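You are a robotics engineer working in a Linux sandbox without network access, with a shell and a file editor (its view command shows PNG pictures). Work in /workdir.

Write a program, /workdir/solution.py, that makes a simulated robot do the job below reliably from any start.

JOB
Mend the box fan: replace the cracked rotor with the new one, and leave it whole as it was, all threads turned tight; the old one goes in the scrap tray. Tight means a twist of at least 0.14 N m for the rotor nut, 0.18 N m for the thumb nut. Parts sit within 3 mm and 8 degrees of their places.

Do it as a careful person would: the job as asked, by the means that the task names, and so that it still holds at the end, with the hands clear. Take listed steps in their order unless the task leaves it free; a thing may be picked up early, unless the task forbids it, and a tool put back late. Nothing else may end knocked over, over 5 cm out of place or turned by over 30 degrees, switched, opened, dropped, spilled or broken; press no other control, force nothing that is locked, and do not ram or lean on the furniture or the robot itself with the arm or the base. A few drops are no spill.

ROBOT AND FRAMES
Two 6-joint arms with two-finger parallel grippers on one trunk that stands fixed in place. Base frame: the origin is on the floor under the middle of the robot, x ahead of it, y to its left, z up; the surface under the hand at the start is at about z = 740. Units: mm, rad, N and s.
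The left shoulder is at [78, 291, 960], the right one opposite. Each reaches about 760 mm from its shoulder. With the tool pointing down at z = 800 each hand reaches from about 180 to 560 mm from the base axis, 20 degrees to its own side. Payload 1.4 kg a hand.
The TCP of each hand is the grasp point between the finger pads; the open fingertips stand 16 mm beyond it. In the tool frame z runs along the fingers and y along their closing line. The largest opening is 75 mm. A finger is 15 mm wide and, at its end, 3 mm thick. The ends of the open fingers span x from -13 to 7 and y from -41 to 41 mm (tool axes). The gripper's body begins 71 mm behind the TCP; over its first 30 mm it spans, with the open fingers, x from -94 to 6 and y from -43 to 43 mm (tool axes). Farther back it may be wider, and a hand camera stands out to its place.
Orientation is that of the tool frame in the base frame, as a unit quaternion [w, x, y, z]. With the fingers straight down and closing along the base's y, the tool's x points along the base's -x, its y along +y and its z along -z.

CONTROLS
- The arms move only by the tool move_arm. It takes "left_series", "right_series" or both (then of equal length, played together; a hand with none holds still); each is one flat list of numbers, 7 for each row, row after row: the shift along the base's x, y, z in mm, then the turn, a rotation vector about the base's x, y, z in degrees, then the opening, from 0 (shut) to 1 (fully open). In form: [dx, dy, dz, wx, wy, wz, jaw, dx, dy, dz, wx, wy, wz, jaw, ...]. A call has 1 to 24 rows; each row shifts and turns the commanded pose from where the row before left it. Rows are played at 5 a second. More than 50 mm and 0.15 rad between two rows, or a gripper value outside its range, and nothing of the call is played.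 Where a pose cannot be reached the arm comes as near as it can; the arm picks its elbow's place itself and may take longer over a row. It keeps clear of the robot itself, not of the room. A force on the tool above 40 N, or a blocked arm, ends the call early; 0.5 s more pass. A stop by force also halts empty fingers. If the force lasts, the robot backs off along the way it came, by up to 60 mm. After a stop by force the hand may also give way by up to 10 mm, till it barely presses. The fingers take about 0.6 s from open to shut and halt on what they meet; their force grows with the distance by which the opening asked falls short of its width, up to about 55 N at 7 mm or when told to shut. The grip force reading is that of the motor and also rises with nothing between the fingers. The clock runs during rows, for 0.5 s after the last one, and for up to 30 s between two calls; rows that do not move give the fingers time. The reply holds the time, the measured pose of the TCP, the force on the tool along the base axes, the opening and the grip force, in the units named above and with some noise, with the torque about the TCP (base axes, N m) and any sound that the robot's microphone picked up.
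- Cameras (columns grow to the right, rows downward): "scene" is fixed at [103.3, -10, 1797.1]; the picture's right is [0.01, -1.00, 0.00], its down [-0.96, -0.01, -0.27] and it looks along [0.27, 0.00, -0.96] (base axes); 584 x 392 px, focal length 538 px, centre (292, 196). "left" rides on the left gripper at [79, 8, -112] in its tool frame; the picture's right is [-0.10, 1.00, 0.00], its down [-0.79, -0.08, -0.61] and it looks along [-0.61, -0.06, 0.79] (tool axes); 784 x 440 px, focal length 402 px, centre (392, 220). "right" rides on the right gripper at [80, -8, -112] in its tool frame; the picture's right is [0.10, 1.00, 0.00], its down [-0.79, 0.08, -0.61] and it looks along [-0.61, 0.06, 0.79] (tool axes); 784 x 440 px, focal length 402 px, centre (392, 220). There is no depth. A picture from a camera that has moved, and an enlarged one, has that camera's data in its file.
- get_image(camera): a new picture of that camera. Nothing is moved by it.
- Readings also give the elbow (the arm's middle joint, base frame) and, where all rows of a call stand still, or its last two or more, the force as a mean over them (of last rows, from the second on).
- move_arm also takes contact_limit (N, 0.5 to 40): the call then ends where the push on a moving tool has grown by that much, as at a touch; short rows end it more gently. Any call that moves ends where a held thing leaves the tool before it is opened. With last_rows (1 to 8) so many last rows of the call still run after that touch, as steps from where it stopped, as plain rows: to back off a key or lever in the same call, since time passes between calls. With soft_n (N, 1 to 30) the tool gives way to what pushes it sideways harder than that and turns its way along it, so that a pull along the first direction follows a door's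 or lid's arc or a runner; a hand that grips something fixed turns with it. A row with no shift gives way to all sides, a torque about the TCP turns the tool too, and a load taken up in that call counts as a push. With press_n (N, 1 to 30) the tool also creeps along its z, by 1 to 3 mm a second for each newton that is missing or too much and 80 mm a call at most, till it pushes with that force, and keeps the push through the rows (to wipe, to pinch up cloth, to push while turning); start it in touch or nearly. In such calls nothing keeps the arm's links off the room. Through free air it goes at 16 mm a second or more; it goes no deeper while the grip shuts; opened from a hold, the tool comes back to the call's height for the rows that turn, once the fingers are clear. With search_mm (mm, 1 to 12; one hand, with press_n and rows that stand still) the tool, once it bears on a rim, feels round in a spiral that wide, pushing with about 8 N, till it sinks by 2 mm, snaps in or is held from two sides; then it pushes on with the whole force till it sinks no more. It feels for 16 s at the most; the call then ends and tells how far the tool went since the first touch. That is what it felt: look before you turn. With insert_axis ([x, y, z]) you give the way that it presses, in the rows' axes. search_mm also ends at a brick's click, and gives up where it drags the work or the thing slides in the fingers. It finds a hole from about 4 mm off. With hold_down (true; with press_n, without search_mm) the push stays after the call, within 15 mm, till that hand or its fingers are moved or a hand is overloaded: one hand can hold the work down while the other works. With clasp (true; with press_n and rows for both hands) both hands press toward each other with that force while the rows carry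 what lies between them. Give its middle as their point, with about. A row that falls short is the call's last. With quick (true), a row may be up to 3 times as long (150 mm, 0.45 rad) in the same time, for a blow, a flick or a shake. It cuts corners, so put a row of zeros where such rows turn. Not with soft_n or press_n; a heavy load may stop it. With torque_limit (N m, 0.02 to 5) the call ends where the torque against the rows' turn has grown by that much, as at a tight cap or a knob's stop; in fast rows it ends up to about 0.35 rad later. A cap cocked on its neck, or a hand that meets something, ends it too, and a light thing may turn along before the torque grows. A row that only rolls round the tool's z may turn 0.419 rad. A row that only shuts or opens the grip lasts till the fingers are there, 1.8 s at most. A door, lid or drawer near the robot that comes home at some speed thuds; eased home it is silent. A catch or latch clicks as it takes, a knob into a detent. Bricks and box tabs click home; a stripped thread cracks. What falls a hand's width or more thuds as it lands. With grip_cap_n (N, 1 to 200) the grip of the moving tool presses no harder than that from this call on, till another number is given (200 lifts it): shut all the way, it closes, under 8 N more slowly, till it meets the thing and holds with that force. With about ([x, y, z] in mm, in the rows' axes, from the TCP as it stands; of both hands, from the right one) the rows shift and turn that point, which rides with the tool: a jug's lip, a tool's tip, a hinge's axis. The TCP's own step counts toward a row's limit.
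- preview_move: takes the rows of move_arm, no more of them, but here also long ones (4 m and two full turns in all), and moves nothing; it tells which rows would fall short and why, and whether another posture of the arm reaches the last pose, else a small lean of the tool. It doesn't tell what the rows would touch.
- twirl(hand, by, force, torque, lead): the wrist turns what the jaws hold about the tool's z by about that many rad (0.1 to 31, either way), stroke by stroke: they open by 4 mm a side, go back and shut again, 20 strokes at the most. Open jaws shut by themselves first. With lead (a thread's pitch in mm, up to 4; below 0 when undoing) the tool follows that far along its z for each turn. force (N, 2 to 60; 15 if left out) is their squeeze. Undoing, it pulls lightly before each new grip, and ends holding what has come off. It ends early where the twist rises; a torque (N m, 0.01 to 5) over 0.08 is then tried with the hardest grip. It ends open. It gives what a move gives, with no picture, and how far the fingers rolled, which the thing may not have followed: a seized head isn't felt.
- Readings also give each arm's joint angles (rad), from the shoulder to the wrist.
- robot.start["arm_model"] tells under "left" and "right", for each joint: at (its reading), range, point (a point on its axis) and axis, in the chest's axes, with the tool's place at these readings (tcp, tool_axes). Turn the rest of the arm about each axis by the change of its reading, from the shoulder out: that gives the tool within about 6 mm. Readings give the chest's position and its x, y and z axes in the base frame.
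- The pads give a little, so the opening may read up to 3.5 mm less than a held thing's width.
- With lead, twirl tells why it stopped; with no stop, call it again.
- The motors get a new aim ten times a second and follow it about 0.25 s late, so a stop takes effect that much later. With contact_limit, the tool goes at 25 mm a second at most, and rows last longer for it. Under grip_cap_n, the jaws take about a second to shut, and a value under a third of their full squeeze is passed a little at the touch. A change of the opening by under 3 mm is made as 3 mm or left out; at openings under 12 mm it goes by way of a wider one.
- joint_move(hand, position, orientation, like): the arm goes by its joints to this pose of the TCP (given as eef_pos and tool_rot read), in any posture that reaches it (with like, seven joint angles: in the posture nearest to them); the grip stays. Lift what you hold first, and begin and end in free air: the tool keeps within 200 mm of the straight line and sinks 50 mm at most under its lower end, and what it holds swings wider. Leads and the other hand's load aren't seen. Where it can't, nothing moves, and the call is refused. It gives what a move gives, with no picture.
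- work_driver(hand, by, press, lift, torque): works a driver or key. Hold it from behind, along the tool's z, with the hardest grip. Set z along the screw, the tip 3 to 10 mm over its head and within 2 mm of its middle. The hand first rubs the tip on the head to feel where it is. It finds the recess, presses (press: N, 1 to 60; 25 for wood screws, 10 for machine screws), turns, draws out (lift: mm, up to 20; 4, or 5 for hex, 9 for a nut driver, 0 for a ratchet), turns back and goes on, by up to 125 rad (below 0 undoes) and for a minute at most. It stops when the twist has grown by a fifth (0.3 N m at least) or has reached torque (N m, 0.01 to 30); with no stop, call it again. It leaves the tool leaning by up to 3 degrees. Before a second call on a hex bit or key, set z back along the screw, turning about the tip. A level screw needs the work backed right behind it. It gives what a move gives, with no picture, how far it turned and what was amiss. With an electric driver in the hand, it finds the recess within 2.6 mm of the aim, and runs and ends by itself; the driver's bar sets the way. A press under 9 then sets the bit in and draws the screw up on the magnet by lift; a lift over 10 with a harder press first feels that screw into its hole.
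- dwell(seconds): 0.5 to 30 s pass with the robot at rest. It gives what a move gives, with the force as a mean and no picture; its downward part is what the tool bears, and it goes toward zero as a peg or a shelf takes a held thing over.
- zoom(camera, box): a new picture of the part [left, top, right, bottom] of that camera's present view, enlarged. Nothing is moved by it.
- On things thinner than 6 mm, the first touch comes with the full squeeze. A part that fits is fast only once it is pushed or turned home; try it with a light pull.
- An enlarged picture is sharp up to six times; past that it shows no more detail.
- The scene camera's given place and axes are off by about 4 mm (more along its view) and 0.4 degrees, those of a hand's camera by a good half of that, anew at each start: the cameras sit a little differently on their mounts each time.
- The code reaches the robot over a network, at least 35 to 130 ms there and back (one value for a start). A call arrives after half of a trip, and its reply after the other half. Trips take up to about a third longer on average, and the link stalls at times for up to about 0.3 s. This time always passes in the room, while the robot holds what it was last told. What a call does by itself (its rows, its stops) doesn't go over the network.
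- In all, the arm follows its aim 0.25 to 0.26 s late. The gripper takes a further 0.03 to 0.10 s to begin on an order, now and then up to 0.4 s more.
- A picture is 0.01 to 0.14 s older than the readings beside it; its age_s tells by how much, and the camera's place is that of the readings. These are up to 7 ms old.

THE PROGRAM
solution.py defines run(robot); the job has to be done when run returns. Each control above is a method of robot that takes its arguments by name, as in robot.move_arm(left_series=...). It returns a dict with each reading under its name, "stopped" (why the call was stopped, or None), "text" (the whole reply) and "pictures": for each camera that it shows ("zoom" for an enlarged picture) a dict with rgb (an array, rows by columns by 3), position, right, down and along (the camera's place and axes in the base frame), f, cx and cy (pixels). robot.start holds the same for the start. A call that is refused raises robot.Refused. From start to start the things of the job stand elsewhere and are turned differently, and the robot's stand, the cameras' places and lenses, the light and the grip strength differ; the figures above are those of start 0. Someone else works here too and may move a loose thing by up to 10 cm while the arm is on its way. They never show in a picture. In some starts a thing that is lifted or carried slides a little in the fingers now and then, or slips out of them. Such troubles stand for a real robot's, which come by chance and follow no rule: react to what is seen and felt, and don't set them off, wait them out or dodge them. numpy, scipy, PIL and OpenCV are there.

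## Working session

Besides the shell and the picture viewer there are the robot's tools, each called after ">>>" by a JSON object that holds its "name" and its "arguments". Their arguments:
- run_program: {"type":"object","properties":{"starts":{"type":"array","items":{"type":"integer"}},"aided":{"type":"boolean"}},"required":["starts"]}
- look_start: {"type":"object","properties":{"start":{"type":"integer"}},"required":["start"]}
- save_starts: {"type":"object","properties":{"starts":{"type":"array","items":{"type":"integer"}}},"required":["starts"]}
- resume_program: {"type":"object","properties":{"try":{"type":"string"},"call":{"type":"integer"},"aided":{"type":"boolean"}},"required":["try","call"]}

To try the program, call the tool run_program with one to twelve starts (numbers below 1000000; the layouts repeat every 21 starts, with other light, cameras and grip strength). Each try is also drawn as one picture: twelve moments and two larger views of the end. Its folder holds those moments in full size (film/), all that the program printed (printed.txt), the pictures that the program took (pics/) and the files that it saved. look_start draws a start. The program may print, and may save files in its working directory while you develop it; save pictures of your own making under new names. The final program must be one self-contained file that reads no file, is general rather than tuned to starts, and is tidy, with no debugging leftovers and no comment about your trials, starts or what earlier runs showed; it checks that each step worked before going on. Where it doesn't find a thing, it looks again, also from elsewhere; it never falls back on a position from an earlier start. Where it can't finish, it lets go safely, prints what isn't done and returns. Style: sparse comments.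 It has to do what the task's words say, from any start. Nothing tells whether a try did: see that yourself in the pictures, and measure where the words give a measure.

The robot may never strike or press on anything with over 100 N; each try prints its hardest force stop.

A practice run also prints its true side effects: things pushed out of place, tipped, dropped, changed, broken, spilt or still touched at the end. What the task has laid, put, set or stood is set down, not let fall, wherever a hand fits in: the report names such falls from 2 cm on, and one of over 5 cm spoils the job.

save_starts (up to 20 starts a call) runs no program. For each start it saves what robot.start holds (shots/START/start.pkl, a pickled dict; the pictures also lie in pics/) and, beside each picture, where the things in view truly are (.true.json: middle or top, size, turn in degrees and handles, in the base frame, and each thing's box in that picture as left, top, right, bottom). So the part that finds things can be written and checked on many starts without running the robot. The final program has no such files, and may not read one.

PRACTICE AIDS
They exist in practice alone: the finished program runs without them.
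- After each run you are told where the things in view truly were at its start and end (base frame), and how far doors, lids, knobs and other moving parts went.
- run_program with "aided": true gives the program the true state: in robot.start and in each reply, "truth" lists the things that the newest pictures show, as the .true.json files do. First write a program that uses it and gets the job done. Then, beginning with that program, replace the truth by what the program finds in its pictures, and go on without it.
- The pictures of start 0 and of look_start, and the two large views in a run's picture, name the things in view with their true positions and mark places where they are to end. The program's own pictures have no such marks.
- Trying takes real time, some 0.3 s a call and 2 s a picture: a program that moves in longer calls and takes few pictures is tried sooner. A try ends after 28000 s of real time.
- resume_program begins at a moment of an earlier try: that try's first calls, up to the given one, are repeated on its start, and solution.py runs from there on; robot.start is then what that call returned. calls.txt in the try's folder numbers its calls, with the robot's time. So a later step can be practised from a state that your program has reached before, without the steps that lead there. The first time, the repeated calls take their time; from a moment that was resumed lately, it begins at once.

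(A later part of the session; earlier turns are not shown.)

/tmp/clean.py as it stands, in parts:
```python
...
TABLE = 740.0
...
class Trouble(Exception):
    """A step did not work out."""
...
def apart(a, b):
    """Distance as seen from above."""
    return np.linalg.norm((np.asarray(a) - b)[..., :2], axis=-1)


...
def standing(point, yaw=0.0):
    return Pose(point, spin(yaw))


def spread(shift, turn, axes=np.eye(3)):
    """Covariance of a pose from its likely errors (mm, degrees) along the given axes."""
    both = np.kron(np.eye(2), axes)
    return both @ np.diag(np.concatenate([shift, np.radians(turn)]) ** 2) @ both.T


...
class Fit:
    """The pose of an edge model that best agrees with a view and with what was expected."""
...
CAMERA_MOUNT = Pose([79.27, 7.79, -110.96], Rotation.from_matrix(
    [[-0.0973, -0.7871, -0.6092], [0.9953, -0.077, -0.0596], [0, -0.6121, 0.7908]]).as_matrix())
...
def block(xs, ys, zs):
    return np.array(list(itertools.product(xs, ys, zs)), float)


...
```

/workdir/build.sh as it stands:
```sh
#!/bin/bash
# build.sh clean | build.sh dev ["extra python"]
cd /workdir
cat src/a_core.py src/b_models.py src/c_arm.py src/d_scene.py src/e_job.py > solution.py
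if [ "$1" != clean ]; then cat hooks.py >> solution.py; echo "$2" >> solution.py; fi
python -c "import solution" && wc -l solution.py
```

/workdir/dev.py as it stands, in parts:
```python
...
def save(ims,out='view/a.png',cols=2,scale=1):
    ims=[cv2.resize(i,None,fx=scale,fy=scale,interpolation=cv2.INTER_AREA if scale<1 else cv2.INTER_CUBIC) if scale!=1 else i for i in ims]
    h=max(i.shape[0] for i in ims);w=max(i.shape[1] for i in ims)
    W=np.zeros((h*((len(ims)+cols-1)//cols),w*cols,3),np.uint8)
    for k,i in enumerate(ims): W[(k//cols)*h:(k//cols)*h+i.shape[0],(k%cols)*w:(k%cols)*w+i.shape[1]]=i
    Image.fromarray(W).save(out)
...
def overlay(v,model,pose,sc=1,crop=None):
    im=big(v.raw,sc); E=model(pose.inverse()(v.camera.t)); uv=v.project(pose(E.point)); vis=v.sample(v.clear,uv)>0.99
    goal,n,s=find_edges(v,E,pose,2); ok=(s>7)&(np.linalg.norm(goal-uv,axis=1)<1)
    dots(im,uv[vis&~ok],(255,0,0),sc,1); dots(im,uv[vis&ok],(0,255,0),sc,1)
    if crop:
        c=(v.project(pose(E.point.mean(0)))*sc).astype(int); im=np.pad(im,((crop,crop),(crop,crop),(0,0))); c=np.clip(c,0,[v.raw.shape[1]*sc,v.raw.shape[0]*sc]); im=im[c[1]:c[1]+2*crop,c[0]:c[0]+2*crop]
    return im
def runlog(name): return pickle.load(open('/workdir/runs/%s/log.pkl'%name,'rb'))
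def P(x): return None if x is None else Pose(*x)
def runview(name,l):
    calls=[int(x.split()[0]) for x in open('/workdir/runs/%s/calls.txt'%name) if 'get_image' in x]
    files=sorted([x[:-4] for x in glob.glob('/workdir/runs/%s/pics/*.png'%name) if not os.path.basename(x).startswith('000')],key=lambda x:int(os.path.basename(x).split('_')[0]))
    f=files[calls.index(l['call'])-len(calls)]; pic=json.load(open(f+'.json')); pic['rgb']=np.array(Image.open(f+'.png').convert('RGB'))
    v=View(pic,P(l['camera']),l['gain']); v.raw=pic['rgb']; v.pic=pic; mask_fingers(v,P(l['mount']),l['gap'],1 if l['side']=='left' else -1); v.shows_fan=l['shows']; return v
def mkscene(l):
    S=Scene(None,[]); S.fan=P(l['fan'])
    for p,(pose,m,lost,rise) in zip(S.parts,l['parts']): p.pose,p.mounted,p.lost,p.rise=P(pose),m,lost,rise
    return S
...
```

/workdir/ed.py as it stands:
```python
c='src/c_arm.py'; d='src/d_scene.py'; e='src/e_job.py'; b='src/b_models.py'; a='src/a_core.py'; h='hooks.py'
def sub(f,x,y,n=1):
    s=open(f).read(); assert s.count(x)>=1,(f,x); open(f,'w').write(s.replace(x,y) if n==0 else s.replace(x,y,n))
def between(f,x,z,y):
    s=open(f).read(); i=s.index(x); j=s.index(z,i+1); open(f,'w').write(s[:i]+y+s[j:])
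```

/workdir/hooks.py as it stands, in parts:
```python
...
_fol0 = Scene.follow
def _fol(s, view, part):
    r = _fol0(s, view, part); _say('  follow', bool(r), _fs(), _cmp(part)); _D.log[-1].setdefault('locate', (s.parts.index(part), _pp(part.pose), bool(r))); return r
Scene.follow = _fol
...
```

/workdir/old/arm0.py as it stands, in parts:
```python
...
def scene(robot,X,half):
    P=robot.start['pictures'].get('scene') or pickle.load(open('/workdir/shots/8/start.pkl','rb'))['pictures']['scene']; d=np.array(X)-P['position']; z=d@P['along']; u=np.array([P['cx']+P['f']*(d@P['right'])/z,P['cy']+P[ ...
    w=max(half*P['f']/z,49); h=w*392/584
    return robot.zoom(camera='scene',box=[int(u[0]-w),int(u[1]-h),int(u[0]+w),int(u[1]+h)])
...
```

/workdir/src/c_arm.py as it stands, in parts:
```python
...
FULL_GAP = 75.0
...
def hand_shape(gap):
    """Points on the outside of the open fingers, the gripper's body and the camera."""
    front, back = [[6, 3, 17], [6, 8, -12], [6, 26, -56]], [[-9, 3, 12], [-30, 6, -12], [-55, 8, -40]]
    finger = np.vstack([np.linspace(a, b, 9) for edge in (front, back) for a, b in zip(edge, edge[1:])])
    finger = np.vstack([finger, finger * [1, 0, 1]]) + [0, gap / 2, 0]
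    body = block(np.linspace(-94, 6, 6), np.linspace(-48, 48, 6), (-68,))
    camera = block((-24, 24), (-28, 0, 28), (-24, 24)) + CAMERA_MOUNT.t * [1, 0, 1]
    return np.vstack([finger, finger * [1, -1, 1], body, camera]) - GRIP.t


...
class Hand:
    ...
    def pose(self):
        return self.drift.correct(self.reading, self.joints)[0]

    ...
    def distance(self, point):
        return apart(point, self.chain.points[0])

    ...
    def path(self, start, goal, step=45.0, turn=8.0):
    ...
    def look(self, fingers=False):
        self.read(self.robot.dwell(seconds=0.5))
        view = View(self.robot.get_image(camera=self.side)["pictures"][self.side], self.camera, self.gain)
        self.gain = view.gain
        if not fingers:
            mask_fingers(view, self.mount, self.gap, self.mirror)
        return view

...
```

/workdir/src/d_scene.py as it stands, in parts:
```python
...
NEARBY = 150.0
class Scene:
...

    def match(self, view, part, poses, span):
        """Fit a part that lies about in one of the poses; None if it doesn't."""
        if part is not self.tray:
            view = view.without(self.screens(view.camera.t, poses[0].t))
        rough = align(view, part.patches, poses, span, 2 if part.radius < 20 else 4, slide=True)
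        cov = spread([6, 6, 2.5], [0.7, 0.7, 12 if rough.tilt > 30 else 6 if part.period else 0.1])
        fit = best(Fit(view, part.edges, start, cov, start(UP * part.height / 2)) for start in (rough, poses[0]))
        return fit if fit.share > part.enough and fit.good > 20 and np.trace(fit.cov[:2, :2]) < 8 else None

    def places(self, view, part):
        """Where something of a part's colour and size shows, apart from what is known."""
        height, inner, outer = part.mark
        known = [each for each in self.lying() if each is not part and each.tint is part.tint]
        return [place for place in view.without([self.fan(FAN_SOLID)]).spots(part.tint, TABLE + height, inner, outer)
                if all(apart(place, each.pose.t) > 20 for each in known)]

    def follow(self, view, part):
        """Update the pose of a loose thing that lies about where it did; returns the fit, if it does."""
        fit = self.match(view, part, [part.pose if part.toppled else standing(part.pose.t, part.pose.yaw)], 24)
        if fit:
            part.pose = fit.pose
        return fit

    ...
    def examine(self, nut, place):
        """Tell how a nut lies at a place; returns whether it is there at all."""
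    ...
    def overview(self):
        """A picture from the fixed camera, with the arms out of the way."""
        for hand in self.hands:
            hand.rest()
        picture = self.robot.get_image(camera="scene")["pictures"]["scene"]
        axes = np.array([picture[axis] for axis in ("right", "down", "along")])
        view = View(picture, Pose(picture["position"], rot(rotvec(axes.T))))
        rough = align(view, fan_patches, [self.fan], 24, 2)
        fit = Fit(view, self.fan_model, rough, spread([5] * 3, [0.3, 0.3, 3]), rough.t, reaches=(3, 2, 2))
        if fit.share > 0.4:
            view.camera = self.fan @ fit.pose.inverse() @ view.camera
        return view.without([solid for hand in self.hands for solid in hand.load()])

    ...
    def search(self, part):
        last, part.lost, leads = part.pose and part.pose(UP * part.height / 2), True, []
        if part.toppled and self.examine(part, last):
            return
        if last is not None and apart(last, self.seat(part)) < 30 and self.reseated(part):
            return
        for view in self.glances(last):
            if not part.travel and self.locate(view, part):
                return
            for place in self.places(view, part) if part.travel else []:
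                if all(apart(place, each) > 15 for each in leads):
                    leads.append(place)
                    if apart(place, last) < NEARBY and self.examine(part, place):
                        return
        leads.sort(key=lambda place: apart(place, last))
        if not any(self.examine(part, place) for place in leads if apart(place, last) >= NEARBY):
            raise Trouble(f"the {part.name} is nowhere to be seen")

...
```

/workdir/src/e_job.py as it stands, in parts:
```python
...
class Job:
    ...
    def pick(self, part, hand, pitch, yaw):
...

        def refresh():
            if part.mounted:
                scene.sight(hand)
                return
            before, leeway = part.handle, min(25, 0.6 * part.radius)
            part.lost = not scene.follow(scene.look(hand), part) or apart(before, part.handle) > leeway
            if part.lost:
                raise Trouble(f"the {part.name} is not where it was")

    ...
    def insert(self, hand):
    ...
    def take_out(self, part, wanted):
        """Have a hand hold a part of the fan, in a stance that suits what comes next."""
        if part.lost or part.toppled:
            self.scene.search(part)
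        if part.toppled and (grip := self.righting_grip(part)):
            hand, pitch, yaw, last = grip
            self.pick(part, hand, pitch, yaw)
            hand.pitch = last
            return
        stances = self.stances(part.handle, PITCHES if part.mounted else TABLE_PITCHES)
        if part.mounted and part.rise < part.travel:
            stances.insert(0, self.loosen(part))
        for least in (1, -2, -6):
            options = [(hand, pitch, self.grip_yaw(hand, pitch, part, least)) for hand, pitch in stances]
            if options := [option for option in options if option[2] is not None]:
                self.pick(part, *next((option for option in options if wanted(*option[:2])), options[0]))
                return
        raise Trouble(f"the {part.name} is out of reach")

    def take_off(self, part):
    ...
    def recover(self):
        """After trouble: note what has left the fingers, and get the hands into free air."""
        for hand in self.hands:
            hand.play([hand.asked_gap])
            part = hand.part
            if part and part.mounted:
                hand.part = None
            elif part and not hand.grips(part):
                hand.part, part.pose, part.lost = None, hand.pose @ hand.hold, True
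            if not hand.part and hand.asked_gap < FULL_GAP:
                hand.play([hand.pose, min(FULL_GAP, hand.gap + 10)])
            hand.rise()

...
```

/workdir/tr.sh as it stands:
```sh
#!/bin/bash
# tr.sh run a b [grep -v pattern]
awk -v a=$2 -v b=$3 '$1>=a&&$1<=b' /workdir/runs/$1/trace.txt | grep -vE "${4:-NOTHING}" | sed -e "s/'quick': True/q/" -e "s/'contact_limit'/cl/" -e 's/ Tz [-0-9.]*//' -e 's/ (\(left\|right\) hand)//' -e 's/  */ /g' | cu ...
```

```bash
cd /workdir && W=210 ./tr.sh 042_start401 796 905 ' mv ' | cut -c1-200; W=210 ./tr.sh 042_start401 1083 1150 ' mv ' | cut -c1-200
```

```text
 797 1251.8 look r at [-127.5 52.5 40.8] yaw -0 True 112/121 112/121 96/122 innov [-0.3 -1.3 1.2] [0.2 1. 0.4]
 797 1251.8 follow True 48/68 48/68 second thumb nut at [-128.1 53.5 1.9] yaw 38.7 tilt 0.0 | est-true [-2.1 -1.5 1.9] yaw -38.0 tilt 0
 801 1256.1 look r at [-129.3 52.8 15.4] yaw -1 False 52/58 52/58 35/58 innov [ 0. 0.1 -0. ] [-0.1 0.1 -0.1]
 801 1256.1 follow False 37/71 37/71 second thumb nut at [-128.1 53.5 1.9] yaw 38.7 tilt 0.0 | est-true [-2.1 -1.5 1.9] yaw -38.0 tilt 0
 801 1256.1 !! TROUBLE the second thumb nut is not where it was
 801 1256.1 >> recover
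 806 1261.5 >> put_on second thumb nut
 806 1261.5 >> search second thumb nut
 811 1266.0 look r at [-145.4 -15.9 167.2] yaw 75 True 128/149 innov [-0.4 -0.4 -1.1] [-0.2 -0.4 0.2]
 811 1266.0 >> examine [-126.5 56.6 14. ]
 814 1268.5 look r at [-160.6 -6.4 122.4] yaw 60 True 144/157 innov [-0.3 -0.3 -0.6] [-0.1 -0.2 0.3]
 817 1272.1 look r at [-178.5 106.1 122.4] yaw -45 True 154/173 innov [-1.5 1.6 -0.3] [-0. 0. 0.]
 820 1276.3 look r at [-89.4 -2.2 120. ] yaw -241 True 71/75 innov [ 0.8 -1.3 -0.4] [-0.1 -0. -0.1]
 820 1276.3 examine True second thumb nut at [-126.2 53. 0. ] yaw 1.9 tilt 0.0 | est-true [-0.2 -2. 0. ] yaw -38.0 tilt 0 head 106
 820 1276.3 >> pick second thumb nut right 15 -0.7
 823 1292.1 look r at [-126.4 52.6 63.5] yaw -0 True 140/157 innov [ 0.1 -0.4 -0.4] [-0.1 0.2 -0.1]
 823 1292.1 follow True 57/65 57/65 second thumb nut at [-127.1 53.4 0.7] yaw 1.9 tilt 0.0 | est-true [-1.1 -1.6 0.7] yaw -38.0 tilt 0
 826 1294.3 look r at [-126. 53.7 36.9] yaw -1 True 107/119 innov [-0.1 -0.1 -0. ] [ 0. 0. -0.1]
 826 1294.3 follow True 52/69 53/69 second thumb nut at [-127.2 53.7 0.9] yaw 1.9 tilt 0.0 | est-true [-1.2 -1.3 0.9] yaw -38.0 tilt 0
 830 1298.2 look r at [-126.7 54.7 13.7] yaw -1 True 53/58 53/58 46/58 innov [ 0. 0.8 -0.9] [ 0.2 -0.1 -0.1]
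 830 1298.2 follow False 35/70 35/70 second thumb nut at [-127.2 53.7 0.9] yaw 1.9 tilt 0.0 | est-true [-1.2 -1.3 0.9] yaw -38.0 tilt 0
 830 1298.2 !! TROUBLE the second thumb nut is not where it was
 830 1298.2 >> recover
 835 1303.8 >> put_on second thumb nut
 835 1303.8 >> search second thumb nut
 839 1307.5 look r at [-159.8 -9.4 170. ] yaw 59 True 164/194 innov [-0.5 -1.6 1.2] [-0.2 0.1 0.1]
 839 1307.5 >> examine [-247.4 7.5 14. ]
 842 1310.5 look r at [-214.7 -53.5 122.1] yaw -244 False 15/33 16/33 16/33 innov [-0.5 0.3 0.2] [ 0. 0.3 -0. ]
 845 1313.4 look r at [-249. -62.9 122.2] yaw 87 True 92/103 innov [ 0.1 -0.1 0.8] [-0. 0. -0.]
 848 1316.2 look r at [-188.4 -29.8 121.9] yaw -214 False 0/0 innov [0.2 0.5 0. ] [ 0.1 -0. -0. ]
 848 1316.2 examine False second thumb nut at [-127.2 53.7 0.9] yaw 1.9 tilt 0.0 | est-true [-1.2 -1.3 0.9] yaw -38.0 tilt 0 head 149
 848 1316.2 >> examine [-126.4 54.1 14. ]
 851 1330.7 look r at [-160.6 -9.2 120.7] yaw 60 True 141/154 innov [-0.2 -1.3 -0.5] [-0.1 -0.2 0.2]
 854 1334.3 look r at [-176.1 104. 124.1] yaw -45 True 160/173 innov [0.2 2.3 0.5] [0.2 0.1 0. ]
 857 1338.3 look r at [-91.5 -4. 123. ] yaw -241 True 69/73 innov [-0.1 0.2 -0. ] [-0. -0.1 0. ]
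 857 1338.3 examine True second thumb nut at [-126.2 53. 0.2] yaw 1.9 tilt 0.0 | est-true [-0.2 -2. 0.2] yaw -38.0 tilt 0 head 62
 857 1338.3 >> pick second thumb nut right 15 -0.7
 860 1353.5 look r at [-125.3 53.1 63.9] yaw -1 True 144/160 innov [ 0.3 -1.1 0.1] [-0. 0.1 0.1]
 860 1353.5 follow True 59/65 59/65 second thumb nut at [-127.3 53.6 0.7] yaw 1.9 tilt 0.0 | est-true [-1.2 -1.4 0.7] yaw -38.0 tilt 0
 863 1355.6 look r at [-127. 54.5 37.4] yaw -1 True 104/119 innov [ 0.1 -0.4 0.2] [ 0. 0. -0.1]
 863 1355.6 follow True 50/69 47/69 second thumb nut at [-127.4 53.8 1. ] yaw 1.9 tilt 0.0 | est-true [-1.4 -1.2 1. ] yaw -38.0 tilt 0
 866 1358.6 look r at [-127.2 54.6 14.8] yaw -1 True 52/58 innov [-0.1 0.6 -0.3] [ 0. 0. -0.1]
 866 1358.6 follow False 33/70 33/70 second thumb nut at [-127.4 53.8 1. ] yaw 1.9 tilt 0.0 | est-true [-1.4 -1.2 1. ] yaw -38.0 tilt 0
 866 1358.6 !! TROUBLE the second thumb nut is not where it was
 866 1358.6 >> recover
 871 1363.8 >> put_on second thumb nut
 871 1363.8 >> search second thumb nut
 875 1367.4 look r at [-159.3 -7.6 170.8] yaw 60 True 163/194 innov [-0.4 -0.2 0.2] [-0.1 0. 0. ]
 875 1367.4 >> examine [-250. 9.9 14. ]
 878 1370.9 look r at [-214.3 -48.7 123.1] yaw -243 False 16/32 16/32 16/32 innov [0.2 0.1 0. ] [ 0. -0. -0.]
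 881 1373.7 look r at [-251.4 -60.1 121.7] yaw 87 True 85/98 innov [-0. -0.5 0.1] [-0.1 0.1 -0. ]
 884 1376.4 look r at [-190.9 -28.1 120.7] yaw -213 False 0/0 innov [0.2 0.3 0.1] [-0. -0.1 0.3]
 884 1376.4 examine False second thumb nut at [-127.4 53.8 1. ] yaw 1.9 tilt 0.0 | est-true [-1.4 -1.2 1. ] yaw -38.0 tilt 0 head 136
 884 1376.4 >> examine [-126.6 59.1 14. ]
 887 1390.2 look r at [-158.6 -2.8 121.5] yaw 60 True 141/154 innov [-0. -0.8 0.1] [-0. -0.1 0.1]
 890 1393.7 look r at [-180.5 106.3 123.7] yaw -45 True 154/171 innov [-0.2 1.6 0.3] [ 0. -0. 0.1]
 893 1397.9 look r at [-89.1 0.5 121.7] yaw -240 True 69/72 innov [-0.2 1. 0.4] [-0.2 -0.1 0.1]
 893 1397.9 examine True second thumb nut at [-126.5 53.2 0.3] yaw 1.9 tilt 0.0 | est-true [-0.5 -1.8 0.3] yaw -38.0 tilt 0 head 57
 893 1397.9 >> pick second thumb nut right 15 -0.6
 896 1408.7 look r at [-126.2 52.9 65.2] yaw -1 True 145/160 innov [ 0.1 -1. -0. ] [-0.1 0. -0. ]
 896 1408.7 follow True 58/65 58/65 second thumb nut at [-127.2 53.6 0.7] yaw 1.9 tilt 0.0 | est-true [-1.2 -1.4 0.7] yaw -38.0 tilt 0
 899 1410.7 look r at [-127.2 53. 36.9] yaw -1 True 104/118 103/117 95/119 innov [ 0.1 -0.7 0.1] [-0. 0. -0.2]
 899 1410.7 follow True 46/68 46/68 second thumb nut at [-127.6 53.5 0.9] yaw 1.9 tilt 0.0 | est-true [-1.6 -1.5 0.9] yaw -38.0 tilt 0
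 902 1413.7 look r at [-127.5 53.2 13.5] yaw -1 True 52/57 52/57 42/57 innov [ 0.8 0.6 -0.6] [ 0.3 -0.1 -0.3]
 902 1413.7 follow False 31/70 31/70 second thumb nut at [-127.6 53.5 0.9] yaw 1.9 tilt 0.0 | est-true [-1.6 -1.5 0.9] yaw -38.0 tilt 0
 902 1413.7 !! TROUBLE the second thumb nut is not where it was
 902 1413.7 >> recover
1083 1665.6 look r at [-127.2 53.8 14.6] yaw -1 True 53/58 innov [-0.1 0.5 -0.3] [-0. -0.1 -0. ]
1083 1665.6 follow False 38/70 38/70 second thumb nut at [-126.9 53.6 0.5] yaw 1.9 tilt 0.0 | est-true [-0.9 -1.3 0.5] yaw -38.0 tilt 0
1083 1665.6 !! TROUBLE the second thumb nut is not where it was
1083 1665.6 >> recover
1087 1669.6 >> put_on second thumb nut
1087 1669.6 >> search second thumb nut
1091 1672.9 look r at [-158.6 -7.1 170.6] yaw 59 True 156/193 156/193 159/194 innov [-0.4 -0.2 -0.1] [-0.1 0.1 0.1]
1091 1672.9 >> examine [-247.5 10. 14. ]
1094 1676.2 look r at [-215.9 -52.5 121.7] yaw -243 False 14/35 15/35 15/35 innov [-0.3 0.4 -0.1] [-0.1 0. 0.3]
1097 1678.9 look r at [-250.2 -60. 122.2] yaw 87 True 88/100 innov [0.2 0.5 0.2] [ 0. -0. -0.2]
1100 1681.6 look r at [-185.6 -24.9 122.8] yaw -213 False 0/0 innov [0. 0.4 0.5] [ 0.1 -0. 0.1]
1100 1681.6 examine False second thumb nut at [-126.9 53.6 0.5] yaw 1.9 tilt 0.0 | est-true [-0.9 -1.3 0.5] yaw -38.0 tilt 0 head 127
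1100 1681.6 >> examine [-126.6 59.1 14. ]
1103 1691.2 look r at [-160.2 -4.4 121.5] yaw 60 True 139/154 innov [-0.2 -0.6 -0.1] [-0. -0. 0.1]
1106 1694.7 look r at [-178. 109.9 123.7] yaw -45 True 157/169 innov [ 0.5 0.3 -0.2] [ 0. -0.1 -0.2]
1109 1698.8 look r at [-89.6 -1.7 123.7] yaw -240 True 69/73 innov [0.3 0.1 0.4] [ 0. -0.1 0. ]
1109 1698.8 examine True second thumb nut at [-126.8 54.3 0.2] yaw 1.9 tilt 0.0 | est-true [-0.8 -0.7 0.2] yaw -38.0 tilt 0 head -46
1109 1698.8 >> pick second thumb nut right 15 -0.5
1112 1709.9 look r at [-128.3 51.3 64.6] yaw -0 True 141/156 innov [ 0.3 -1.6 -0. ] [-0.1 0.2 -0.1]
1112 1709.9 follow True 60/65 60/65 second thumb nut at [-127.2 53.5 0.9] yaw 1.9 tilt 0.0 | est-true [-1.2 -1.5 0.9] yaw -38.0 tilt 0
1115 1712.0 look r at [-127.3 52.5 37.2] yaw -1 True 97/118 innov [-0.2 0.1 0.4] [-0.1 0. -0.1]
1115 1712.0 follow True 52/68 52/68 second thumb nut at [-127.1 53.6 0.9] yaw 1.9 tilt 0.1 | est-true [-1.1 -1.4 0.9] yaw -38.0 tilt 0
1120 1716.4 look r at [-127.3 55.7 15.5] yaw -1 True 56/60 innov [-0.2 0.8 -0.3] [ 0. 0. -0.]
1120 1716.4 follow True 36/70 41/70 second thumb nut at [-127.3 53.9 0.7] yaw 1.9 tilt 0.0 | est-true [-1.3 -1.1 0.7] yaw -38.0 tilt 0
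1127 1722.0 look r at [-128. 53.5 38. ] yaw -0 True 87/100 innov [ 0.1 -1. 0.5] [-0. 0. -0.]
1127 1722.0 inspect True 31/34 hold [ 0.4 -0.1 0.6] [-0.4 0.2] second thumb nut at [-127.5 53.4 24.6] yaw 2.1 tilt 0.4 | est-true [-0.6 -1.6 1.6] yaw -38.0 tilt 0
1127 1722.0 >> insert right
1131 1726.1 look r at [-59.8 60. 121.3] yaw -37 True 190/200 innov [-0.9 1. -0.2] [-0.1 -0. -0. ]
1131 1726.1 inspect True 30/34 hold [ 0.9 -0. -0. ] [0.1 0. ] second thumb nut at [-59.1 59.5 107.3] yaw -34.2 tilt 0.1 | est-true [-0.1 -1.6 0.3] yaw -75.0 tilt 1
1134 1728.2 look r at [-56.6 58.6 94. ] yaw -37 True 181/200 innov [-0.5 0.6 0.1] [-0. -0. 0.1]
1134 1728.2 inspect True 32/34 hold [ 1.2 -0.1 -0.3] [-0.1 0. ] second thumb nut at [-55.7 57.8 79.7] yaw -34.6 tilt 0.1 | est-true [ 0.3 -1.1 -0.3] yaw -75.0 tilt 1
1138 1731.0 look r at [-57.8 57.2 93. ] yaw -37 True 183/200 innov [-0.1 -0.2 -0. ] [-0.1 0. -0.1]
1138 1731.0 inspect True 32/34 hold [ 1.3 -0. -0.4] [-0.3 0.1] second thumb nut at [-56.7 56.3 78.6] yaw -34.6 tilt 0.3 | est-true [ 0.3 -1.6 -0.4] yaw -75.0 tilt 1
1141 1733.1 look r at [-58. 57.1 93.1] yaw -37 True 184/201 innov [ 0.4 -0.5 -0.1] [-0. -0. -0.1]
1141 1733.1 inspect True 31/34 hold [ 1.3 -0. -0.5] [-0.5 0.1] second thumb nut at [-56.8 56.3 78.6] yaw -34.7 tilt 0.5 | est-true [ 0.1 -0.7 -0.4] yaw -75.0 tilt 1
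1147 1737.6 look r at [-57.6 58. 93.9] yaw -37 True 178/201 innov [-0.2 0.5 0.1] [ 0. -0. 0.1]
1147 1737.6 inspect True 31/35 hold [ 1.4 -0. -0.6] [-0.3 0. ] second thumb nut at [-56.4 57.1 79.3] yaw -34.6 tilt 0.3 | est-true [ 0.6 -1.9 -0.7] yaw -75.0 tilt 1
```

```bash
cd /workdir && cat > t36.py <<'EOF'
from dev import *
name=sys.argv[1]; L={l['call']:l for l in runlog(name)}; ims=[]
for c in map(int,sys.argv[2:]):
    l=L[c]; v=runview(name,l); S=mkscene(l); k=l.get('locate') or l.get('inspect'); part=S.parts[k[0]]; pose=P(k[1])
    f=Fit(v,part.edges,pose,spread([6,6,2.5],[.7,.7,.1]),pose.t); print(c,f.good,f.visible,v.gain)
    v.raw=np.clip(255*(v.raw/255.)**0.6,0,255).astype(np.uint8)
    ims.append(overlay(v,part.edges,f.pose,4,300))
save(ims,cols=3)
EOF
python t36.py 042_start401 860 863 866
```

```text
860 59 65 [0.94 0.9  0.84]
863 49 69 [1.09 1.03 0.96]
866 33 70 [1.06 1.02 0.95]
```

View /workdir/view/a.png

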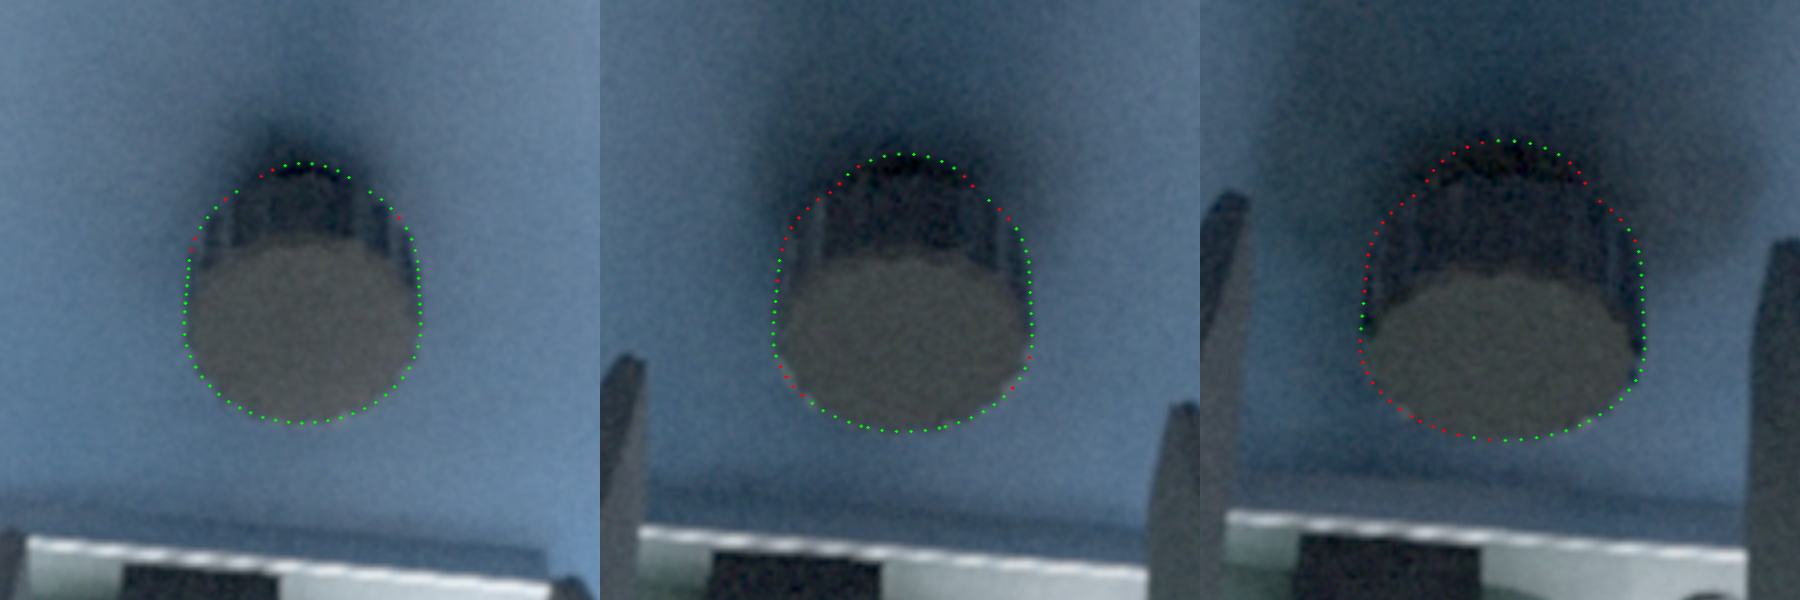

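```bash
cd /workdir && cat > t37.py <<'EOF'
import re,glob,numpy as np,collections
R=collections.defaultdict(list)
for f in sorted(glob.glob('runs/03[0-9]*/trace.txt')+glob.glob('runs/04*/trace.txt')+glob.glob('runs/05*/trace.txt')):
    step=0; h=None
    for l in open(f):
        if '==== step' in l: step=int(l.split('step')[1].split()[0])
        m=re.search(r'look . at \[([^\]]*)\]',l)
        if m: h=float(m.group(1).split()[2])
        m=re.search(r'follow (True|False) (.*?) ?([a-z][a-z ]*) at .*est-true \[([^\]]*)\]',l)
        if m and step>0:
            fs=[tuple(map(int,x.split('/'))) for x in m.group(2).split()][-2:]
            g,v=max(fs); err=np.linalg.norm(np.array(m.group(4).split(),float)[:2]); name=m.group(3).split()[-2]+' '+m.group(3).split()[-1]
            R[name,'there' if err<12 else 'gone','low' if h<25 else 'mid' if h<52 else 'high'].append((round(g/max(v,1),2),f.split('/')[1],int(l.split()[0])))
for k in sorted(R):
    v=sorted(R[k],reverse=k[1]=='gone'); print(k,len(v),'median',v[len(v)//2][0],[x[0] for x in v[:12]],v[0][1:])
EOF
python t37.py;  W=210 ./tr.sh 042_start407 270 345  | cut -c1-200
```

```text
 270 490.2 look l at [ 0. 0.9 117.3] yaw -43 True 124/151 124/151 124/151 innov [ 1. 3. -2.3] [ 0.5 0.3 -0.3]
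 271 491.6 mv l 1 [ -0.7 -2.2 -24. -0.5 -0.1 0.1] jaw 39 F [-0.7 -1.6 0.5] gap 38.9 0.0 
 273 492.6 look l at [ 0.9 -0.9 94.1] yaw -43 True 125/157 125/157 128/157 innov [ 0.6 0.9 -0.4] [ 0. -0. 0.1]
 274 494.0 mv l 1 [-0.8 0.4 0.7 -0.2 0.1 -0. ] jaw 39 F [-1.6 1.9 -0.6] gap 38.9 0.1 
 275 495.6 mv l 5 [ 0.1 -0.1 -22.1 0. 0. -0. ] jaw 39 {cl: 14.0} F [ 3.9 -6. -0.2] gap 38.9 0.0 
 277 496.6 look l at [-0.9 1.3 75. ] yaw -43 True 137/165 137/165 106/163 innov [-1.7 -0.3 -0.9] [ 0.2 -0.5 0.1]
 278 498.0 mv l 1 [ 1.2 -0.6 -1.3 -0.2 0.4 -0.3] jaw 39 F [-5.4 6.4 -0.8] gap 38.9 0.1 
 279 499.7 mv l 2 [0. 0. 0. 0. 0. 0.] jaw 22 F [ 1.1 -2.5 1.9] gap 27.9 35.0 
 279 499.7 >> draw_off left
 280 500.6 mv l 2 [-0.6 -0.3 6.9 -0.2 -0. -0.1] jaw 22 {cl: 15.0} F [ 0.2 -0.6 -2.2] gap 27.9 35.0 
 282 501.7 look l at [-0. 0.8 77.1] yaw -43 True 103/128 100/128 105/129 innov [ 0.5 0.8 -0.6] [ 0. -0. 0.2]
 283 504.1 mv l 4 [-0.8 -0.6 15.5 -0.1 -0.1 -0.2] jaw 22 {cl: 15.0} F [-1.9 1.5 -0.5] gap 22.1 0.0 ['stopped in row 4: the held thing left the tool; the commanded pose is now the measured one']
 283 504.1 !! TROUBLE stopped in row 4: the held thing left the tool; the commanded pose is now the measured one
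 283 504.1 >> recover
 284 504.9 mv l 1 [0. 0. 0. 0. 0. 0.] jaw 22 F [-1.4 2.8 -1.7] gap 22.1 0.0 
 285 506.1 mv l 2 [-0. -0. -0. -0. 0. 0.] jaw 32 F [-0.4 0.8 -0.3] gap 32.1 0.0 
 286 507.1 mv l 1 [-0.4 0.5 28.9 0. 0. 0. ] jaw 32 F [-4.3 6.9 -1.7] gap 32.1 0.1 
 287 507.8 mv r 1 [0. 0. 0. 0. 0. 0.] jaw 42 F [-0.1 -0.2 -0.7] gap 42.2 0.1 
 288 509.0 mv r 2 [ 1.5 -0. -0.5 0.1 0. -0.1] jaw 52 F [-1.5 -0.1 -2. ] gap 52.2 0.1 
 288 509.0 >> take_off guard
 288 509.0 >> pick guard left 15 -43.0
 289 510.5 mv r 1 [-2.8 0.1 1.4 -0.2 -0.1 0.2] jaw 52 {q} F [ 1.7 -0.3 1. ] gap 52.2 0.1 
 290 511.5 mv l 2 [0.1 0.2 1. 0.4 0.1 0.2] jaw 39 {q} F [-2.1 4.7 -0.9] gap 39.1 0.0 
 292 512.5 look l at [ -0.1 -0.2 124.7] yaw -43 True 127/147 innov [0.4 0.3 0.5] [-0. -0.1 0.2]
 293 513.5 mv l 1 [ 0. -0.3 -29.3 0.1 0.1 -0. ] jaw 39 F [ 1.8 -2.8 1.3] gap 39.1 0.0 
 295 514.5 look l at [-0.3 0. 94.8] yaw -43 True 129/157 innov [-0.4 -0.1 -0.6] [ 0.2 0.1 -0.1]
 296 516.2 mv l 5 [ 0.2 -0.2 -21.8 0. -0. 0. ] jaw 39 {cl: 14.0} F [-0.5 -0.8 1.7] gap 39.1 0.1 
 298 517.3 look l at [-0.2 0.1 74. ] yaw -43 True 133/162 133/162 125/162 innov [-0.1 -0.2 0.1] [-0. -0. -0.1]
 299 519.6 mv l 2 [0. 0. 0. 0. 0. 0.] jaw 22 F [ 1. -2.7 2.2] gap 27.9 35.6 
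 299 519.6 >> draw_off left
 300 520.6 mv l 2 [ 0.2 0.5 6.5 -0.1 0. 0.2] jaw 22 {cl: 15.0} F [-1.4 0.3 -1. ] gap 27.9 35.8 
 302 521.6 look l at [-0. 0.7 76.1] yaw -43 True 115/138 innov [-1.2 -0.4 -0.7] [ 0.1 0.1 -0.2]
 303 523.2 mv l 4 [ 1.2 0.5 15.6 -0.1 -0.1 0.2] jaw 22 {cl: 15.0} F [ 3.5 -5.4 -1.8] gap 27.9 35.4 
 305 524.3 look l at [ 1. 0.6 92.1] yaw -43 True 92/109 innov [ 0. 0.3 -0.4] [0. 0. 0.]
 305 524.3 inspect True 117/340 134/346 249/336 hold [-0.1 -0. -0.2] [ 0.4 -0.1] guard at [ 0.9 0.7 79. ] yaw 0.1 tilt 0.4 | est-true [-0.1 -0.3 1. ] yaw -90.0 tilt 0
 305 524.3 >> park left
 306 525.9 mv l 1 [ 0.7 0.6 27.4 0.4 0.2 -0.2] jaw 22 F [-1. 2.4 -2.3] gap 27.9 35.6 
 307 528.9 mv l 11 [ 55.4 404.3 -56.7 0.5 -0.1 43.8] jaw 22 {'quick': False} F [-0.7 0.7 2.2] gap 27.9 35.7 
 309 529.9 look l at [ 56.1 395.2 67.3] yaw 1 False 0/0 innov [-0.2 -0.1 0. ] [ 0. -0. 0.]
 309 529.9 inspect True 279/337 hold [-0.2 -0. -0.2] [ 0.3 -0.5] guard at [ 55.8 395.2 54.2] yaw 44.0 tilt 0.6 | est-true [ 0.8 -1.8 -1.8] yaw -46.0 tilt 0
 309 529.9 >> set_down left [402.5 302.5 740. ] 0.4
 310 531.0 mv l 1 [ -0.3 0.2 -42.6 -0.2 -0.2 -0.2] jaw 22 F [ 4.4 -0.7 -1.9] gap 27.9 35.0 
 312 532.1 look l at [ 51.2 394.5 26.1] yaw 0 False 0/0 innov [-1.5 -0.4 -1.2] [-0. -0. 0.]
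 312 532.1 inspect True 286/336 hold [-0.2 0. -0.2] [-0.1 0.1] guard at [ 51. 394.5 13. ] yaw 43.6 tilt 0.1 | est-true [-0. -0.5 -1. ] yaw -46.0 tilt 1
 313 534.3 mv l 8 [ 4. 0.8 -22.9 0.1 0. -0. ] jaw 22 {cl: 10.0} F [ 2.1 -1.2 2.2] gap 27.9 35.4 ["stopped in row 7: the force on the tool changed by as much as was asked; the commanded pose now lies o
 314 535.5 mv l 3 [-1.6 -1.3 -7.9 0.1 -0.1 -0. ] jaw 22 {cl: 10.0} F [-2.8 -1.3 3.9] gap 27.9 34.9 ["stopped in row 3: the force on the tool changed by as much as was asked; the commanded pose now lie
 315 536.6 mv l 2 [0. 0. 0. 0. 0. 0.] jaw 46 F [0.4 0.3 1.2] gap 45.9 0.1 
 315 536.6 let go guard [ 56.4 396.6 -2.7]
 315 536.6 ==== step 6 take_off rotor nut real 688
 315 536.6 >> take_off rotor nut
 315 536.6 >> loosen rotor nut
 316 538.6 mv l 3 [ -0.1 -0.3 111. 0. -0.5 -0. ] jaw 46 F [ 1.7 0. -1.9] gap 45.9 0.0 
 317 540.0 mv l 4 [-75.6 34.8 147.5 0.6 0.5 -0.5] jaw 46 {q} F [ 0.3 -0.9 -1.2] gap 45.9 0.1 
 318 542.6 mv r 8 [ 45.4 238.6 -147.6 -0.1 -0.4 34.5] jaw 37 {q} F [-5.1 -2.8 -1.4] gap 37.2 0.1 
 320 543.6 look r at [ 3. -0.5 120.7] yaw 34 True 179/192 innov [-0.7 0.6 -1.4] [-0.1 0.2 0.6]
 321 544.8 mv r 2 [ -1.1 0.6 -47.2 0.1 -0.1 -0.1] jaw 37 {q} F [ 0.1 -0.8 0.9] gap 37.2 0.1 
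 322 546.4 mv r 5 [ 5.2 2.3 0.2 -1.5 2.7 106.5] jaw 37 {q} F [ 1.4 0.5 -0.3] gap 37.2 0.0 
 324 547.5 look r at [ 1. 0.4 74.1] yaw -220 True 210/220 innov [ 1.7 0.1 -0.1] [ 0.1 -0.2 -0.3]
 325 550.3 mv r 10 [ -7.1 2.7 0. 2.6 -5.8 -211.5] jaw 37 {q} F [1.5 0.3 0.1] gap 37.2 0.1 
 327 551.4 look r at [-0.8 -1.3 73.4] yaw -72 True 189/193 innov [ 0.3 -1.4 -0.3] [-0.1 0.1 -0.2]
 328 552.3 mv r 1 [0.5 1.3 0.6 0. 0. 0. ] jaw 37 F [-2.2 -2. 0.2] gap 37.2 0.0 
 329 553.7 mv r 4 [ 0.2 0.2 -20.2 0. -0. -0. ] jaw 37 {cl: 14.0} F [-0.2 -0.8 0.6] gap 37.2 0.1 
 330 554.5 mv r 1 [-0.1 0. -1.5 0. 0.1 0. ] jaw 37 F [-0.4 0.5 2.3] gap 37.2 0.0 
 332 555.5 look r at [ 0.3 0.4 53.9] yaw -72 True 197/203 innov [-0.1 -0. 0. ] [-0. 0. 0.]
 332 555.5 gauge -0.02 count 0.00 56/75 true (array([ 0., 0., 52.]), -90.0, 0)
 333 561.4 mv r 23 [ 0. -0.1 0.6 0. -0. -0. ] jaw 37 {q} F [-3.9 -2.8 0.5] gap 36.9 0.1 
 334 567.1 mv r 23 [ 0. -0.3 0.9 -0. -0.1 -0.1] jaw 37 {q} F [-3.8 -4. 0.4] gap 37.1 0.1 
 335 572.9 mv r 23 [ 0.1 -0.3 0.7 -0.1 0. -0.1] jaw 37 {q} F [-1.9 -1.8 1.6] gap 37.2 0.0 
 337 573.9 look r at [ 0.4 -0.5 56.5] yaw -72 True 197/202 innov [-0.4 -0.1 -0. ] [ 0. -0. -0.9]
 337 573.9 gauge 1.59 count 1.77 59/75 true (array([ 0., 0., 53.]), -178.0, 0)
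 338 579.9 mv r 23 [0.2 0.2 0.3 0. 0. 0.7] jaw 37 {q} F [-1.2 -2.1 1.6] gap 36.9 0.1 
 339 585.7 mv r 23 [ 0.2 0.1 0.8 -0. 0. -0. ] jaw 37 {q} F [-3. -3.5 1.5] gap 37.1 0.0 
 340 591.3 mv r 23 [-0.2 0.1 0.9 0. -0. 0.1] jaw 37 {q} F [-2.8 -3.6 -0.2] gap 37.1 0.0 
 342 592.4 look r at [-0.2 0.5 57.8] yaw -72 True 198/203 innov [0.4 0.1 0.2] [-0. -0.1 0. ]
 342 592.4 gauge 3.36 count 3.53 50/75 true (array([ 0., 0., 55.]), 96.0, 0)
 343 598.3 mv r 23 [ 0. -0.2 0.6 -0. -0. 0.2] jaw 37 {q} F [-1. -1.6 0.4] gap 37.1 0.1 
 344 603.9 mv r 23 [ 0.5 0.2 0.8 -0. 0. -0.1] jaw 37 {q} F [-0.8 -1.3 0.2] gap 37.1 0.1 
 345 609.8 mv r 23 [-0. 0.1 0.5 0. -0. -0. ] jaw 37 {q} F [-1.4 -1.2 -0.5] gap 37.1 0.1 Traceback (most recent call last):
  File "/workdir/t37.py", line 12, in <module>
    g,v=max(fs); err=np.linalg.norm(np.array(m.group(4).split(),float)[:2]); name=m.group(3).split()[-2]+' '+m.group(3).split()[-1]
                                                                                  ~~~~~~~~~~~~~~~~~~^^^^
IndexError: list index out of range
```

```bash
cd /workdir && sed -i "s/name=m.group(3).split()\[-2\]+' '+m.group(3).split()\[-1\]/name=' '.join(m.group(3).split()[-2:])/" t37.py && python t37.py
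```

```text
('cracked rotor', 'there', 'high') 78 median 0.76 [0.07, 0.07, 0.08, 0.08, 0.09, 0.09, 0.1, 0.74, 0.75, 0.75, 0.75, 0.75] ('039_start310', 432)
('cracked rotor', 'there', 'mid') 2 median 0.79 [0.67, 0.79] ('034_start142', 441)
('guard', 'gone', 'mid') 1 median 0.09 [0.09] ('036_start229', 524)
('guard', 'there', 'high') 71 median 0.93 [0.89, 0.9, 0.91, 0.91, 0.91, 0.91, 0.91, 0.91, 0.91, 0.91, 0.92, 0.92] ('034_start142', 619)
('guard', 'there', 'low') 70 median 0.83 [0.73, 0.73, 0.75, 0.78, 0.78, 0.79, 0.79, 0.8, 0.8, 0.8, 0.8, 0.81] ('034_start127', 742)
('guard', 'there', 'mid') 70 median 0.9 [0.84, 0.84, 0.84, 0.86, 0.86, 0.86, 0.86, 0.86, 0.87, 0.87, 0.87, 0.87] ('033_start106', 524)
('new rotor', 'gone', 'high') 2 median 0.01 [0.05, 0.01] ('033_start122', 386)
('new rotor', 'gone', 'mid') 2 median 0.05 [0.06, 0.05] ('034_start127', 571)
('new rotor', 'there', 'high') 111 median 0.85 [0.0, 0.0, 0.0, 0.0, 0.0, 0.0, 0.0, 0.0, 0.0, 0.0, 0.0, 0.0] ('034_start127', 354)
('new rotor', 'there', 'low') 65 median 0.7 [0.56, 0.6, 0.61, 0.61, 0.61, 0.63, 0.64, 0.65, 0.66, 0.66, 0.67, 0.67] ('035_start212', 414)
('new rotor', 'there', 'mid') 79 median 0.81 [0.64, 0.66, 0.67, 0.69, 0.69, 0.69, 0.7, 0.71, 0.71, 0.72, 0.73, 0.73] ('036_start228', 430)
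('rotor nut', 'gone', 'high') 2 median 0.0 [0.0, 0.0] ('034_start133', 501)
('rotor nut', 'there', 'high') 72 median 0.95 [0.8, 0.81, 0.82, 0.82, 0.82, 0.85, 0.85, 0.85, 0.85, 0.86, 0.86, 0.88] ('035_start211', 451)
('rotor nut', 'there', 'low') 71 median 0.89 [0.43, 0.66, 0.68, 0.73, 0.75, 0.76, 0.77, 0.8, 0.8, 0.81, 0.81, 0.83] ('033_start109', 481)
('rotor nut', 'there', 'mid') 72 median 0.91 [0.79, 0.8, 0.82, 0.82, 0.82, 0.82, 0.83, 0.84, 0.84, 0.84, 0.84, 0.84] ('033_start109', 478)
('scrap tray', 'there', 'high') 173 median 0.76 [0.0, 0.0, 0.0, 0.0, 0.39, 0.45, 0.46, 0.52, 0.52, 0.52, 0.53, 0.56] ('034_start127', 351)
('thumb nut', 'gone', 'high') 12 median 0.0 [0.0, 0.0, 0.0, 0.0, 0.0, 0.0, 0.0, 0.0, 0.0, 0.0, 0.0, 0.0] ('042_start404', 720)
('thumb nut', 'gone', 'mid') 1 median 0.0 [0.0] ('042_start302', 637)
('thumb nut', 'there', 'high') 295 median 0.87 [0.68, 0.71, 0.72, 0.72, 0.72, 0.72, 0.73, 0.75, 0.75, 0.75, 0.75, 0.75] ('039_start302', 696)
('thumb nut', 'there', 'low') 287 median 0.83 [0.44, 0.47, 0.5, 0.5, 0.5, 0.5, 0.52, 0.53, 0.54, 0.59, 0.61, 0.62] ('042_start401', 902)
('thumb nut', 'there', 'mid') 294 median 0.87 [0.68, 0.68, 0.68, 0.69, 0.69, 0.71, 0.71, 0.71, 0.72, 0.72, 0.72, 0.72] ('030_start20', 738)
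```

```bash
cd /workdir && cat > /tmp/e2.py <<'EOF'
import sys; sys.path.insert(0,'/workdir')
from ed import *
sub(c,"body = block(np.linspace(-94, 6, 6), np.linspace(-48, 48, 6), (-68,))","body = block(np.linspace(-94, 6, 21), np.linspace(-48, 48, 21), (-68,))")
sub(c,"camera = block((-24, 24), (-28, 0, 28), (-24, 24)) + CAMERA_MOUNT.t * [1, 0, 1]","camera = block(np.linspace(-24, 24, 9), np.linspace(-28, 28, 11), (-24, 24)) + CAMERA_MOUNT.t * [1, 0, 1]")
sub(d,"def match(self, view, part, poses, span):","def match(self, view, part, poses, span, rigour=1.0):")
sub(d,"        return fit if fit.share > part.enough and fit.good > 20 and np.trace(fit.cov[:2, :2]) < 8 else None",
      "        plain = fit.share > rigour * part.enough and fit.good > rigour * 20\n        return fit if plain and np.trace(fit.cov[:2, :2]) < 8 else None")
sub(d,"def follow(self, view, part):","def follow(self, view, part, rigour=1.0):")
sub(d,"        fit = self.match(view, part, [part.pose if part.toppled else standing(part.pose.t, part.pose.yaw)], 24)",
      "        pose = part.pose if part.toppled else standing(part.pose.t, part.pose.yaw)\n        fit = self.match(view, part, [pose], 24, rigour)")
sub(d,"            for place in self.places(view, part) if part.travel else []:","            for place in sorted(self.places(view, part) if part.travel else [], key=distance):")
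sub(d,"if apart(place, last) < NEARBY and","if distance(place) < NEARBY and")
sub(d,"""        leads.sort(key=lambda place: apart(place, last))
        if not any(self.examine(part, place) for place in leads if apart(place, last) >= NEARBY):""","""        if not any(self.examine(part, place) for place in sorted(leads, key=distance) if distance(place) >= NEARBY):""")
sub(d,"True, []\n        if part.toppled and","True, []\n        distance = functools.partial(apart, last)\n        if part.toppled and")
sub(e,"        def refresh():","        def refresh(rigour=0.6):")
sub(e,"scene.follow(scene.look(hand), part) or","scene.follow(scene.look(hand), part, rigour) or")
sub(e,"gap)\n            refresh()","gap)\n            refresh(1)")
sub(e,'''                return
        raise Trouble(f"the {part.name} is out of reach")''','''                return
        for hand in self.hands:
            hand.barred.clear()
        raise Trouble(f"the {part.name} is out of reach")''')
sub(e,'''"""After trouble: note what has left the fingers, and get the hands into free air."""''','''"""After trouble: note what has left the fingers, shun a grip that failed, and get into free air."""''')
sub(e,"""            if not hand.part and hand.asked_gap < FULL_GAP:""","""            elif not part and hand.pose.t[2] < TABLE + 40:
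                hand.barred.append(hand.pose)
            if not hand.part and hand.asked_gap < FULL_GAP:""")
sub(h,"def _fol(s, view, part):\n    r = _fol0(s, view, part)","def _fol(s, view, part, *a):\n    r = _fol0(s, view, part, *a)")
EOF
python /tmp/e2.py && ./build.sh dev && cat t27.py | head -20 && ls runs/042_start302/state*
```

```text
1920 solution.py
from t24 import *
import cv2
def rest2(name,call):
    st=pickle.load(open('runs/%s/state_%d.pkl'%(name,call),'rb'))
    class R: start=st['start']; Refused=KeyError
    J=Job(R); objs=[J.scene,*J.scene.parts,*J.hands,*[h.drift for h in J.hands]]
    def dec(x):
        if isinstance(x,tuple) and x and isinstance(x[0],str): return Pose(x[1],x[2]) if x[0]=='@pose' else J.scene.parts[x[1]]
        return x
    for o,d in zip(objs,pickle.loads(st['state'])): o.__dict__.update({k:dec(v) for k,v in d.items()})
    return J
def chart(J,part):
    S=J.scene; room=S.room(part)
    img=np.zeros(room.shape+(3,),np.uint8); img[S.bare]=(90,90,90); img[room>0]=(140,140,140); img[room>part.radius]=(0,160,0); img[room>part.radius+part.margin]=(0,255,0)
    for p in S.lying():
        i,j=np.unravel_index(apart(GRID,p.pose.t).argmin(),GRID.shape[:2]); cv2.circle(img,(j,i),int(p.radius/CELL),(0,0,255),1)
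    return img[::-1,::-1]
if __name__=='__main__':
    ims=[]
    for name,call in (('034_start127',318),('034_start127',457)):
runs/042_start302/state_0.pkl
runs/042_start302/state_1026.pkl
runs/042_start302/state_1102.pkl
runs/042_start302/state_151.pkl
runs/042_start302/state_205.pkl
runs/042_start302/state_262.pkl
runs/042_start302/state_292.pkl
runs/042_start302/state_348.pkl
runs/042_start302/state_36.pkl
runs/042_start302/state_385.pkl
runs/042_start302/state_427.pkl
runs/042_start302/state_515.pkl
runs/042_start302/state_549.pkl
runs/042_start302/state_630.pkl
runs/042_start302/state_642.pkl
runs/042_start302/state_706.pkl
runs/042_start302/state_734.pkl
runs/042_start302/state_762.pkl
runs/042_start302/state_787.pkl
runs/042_start302/state_810.pkl
runs/042_start302/state_835.pkl
runs/042_start302/state_94.pkl
runs/042_start302/state_953.pkl
```

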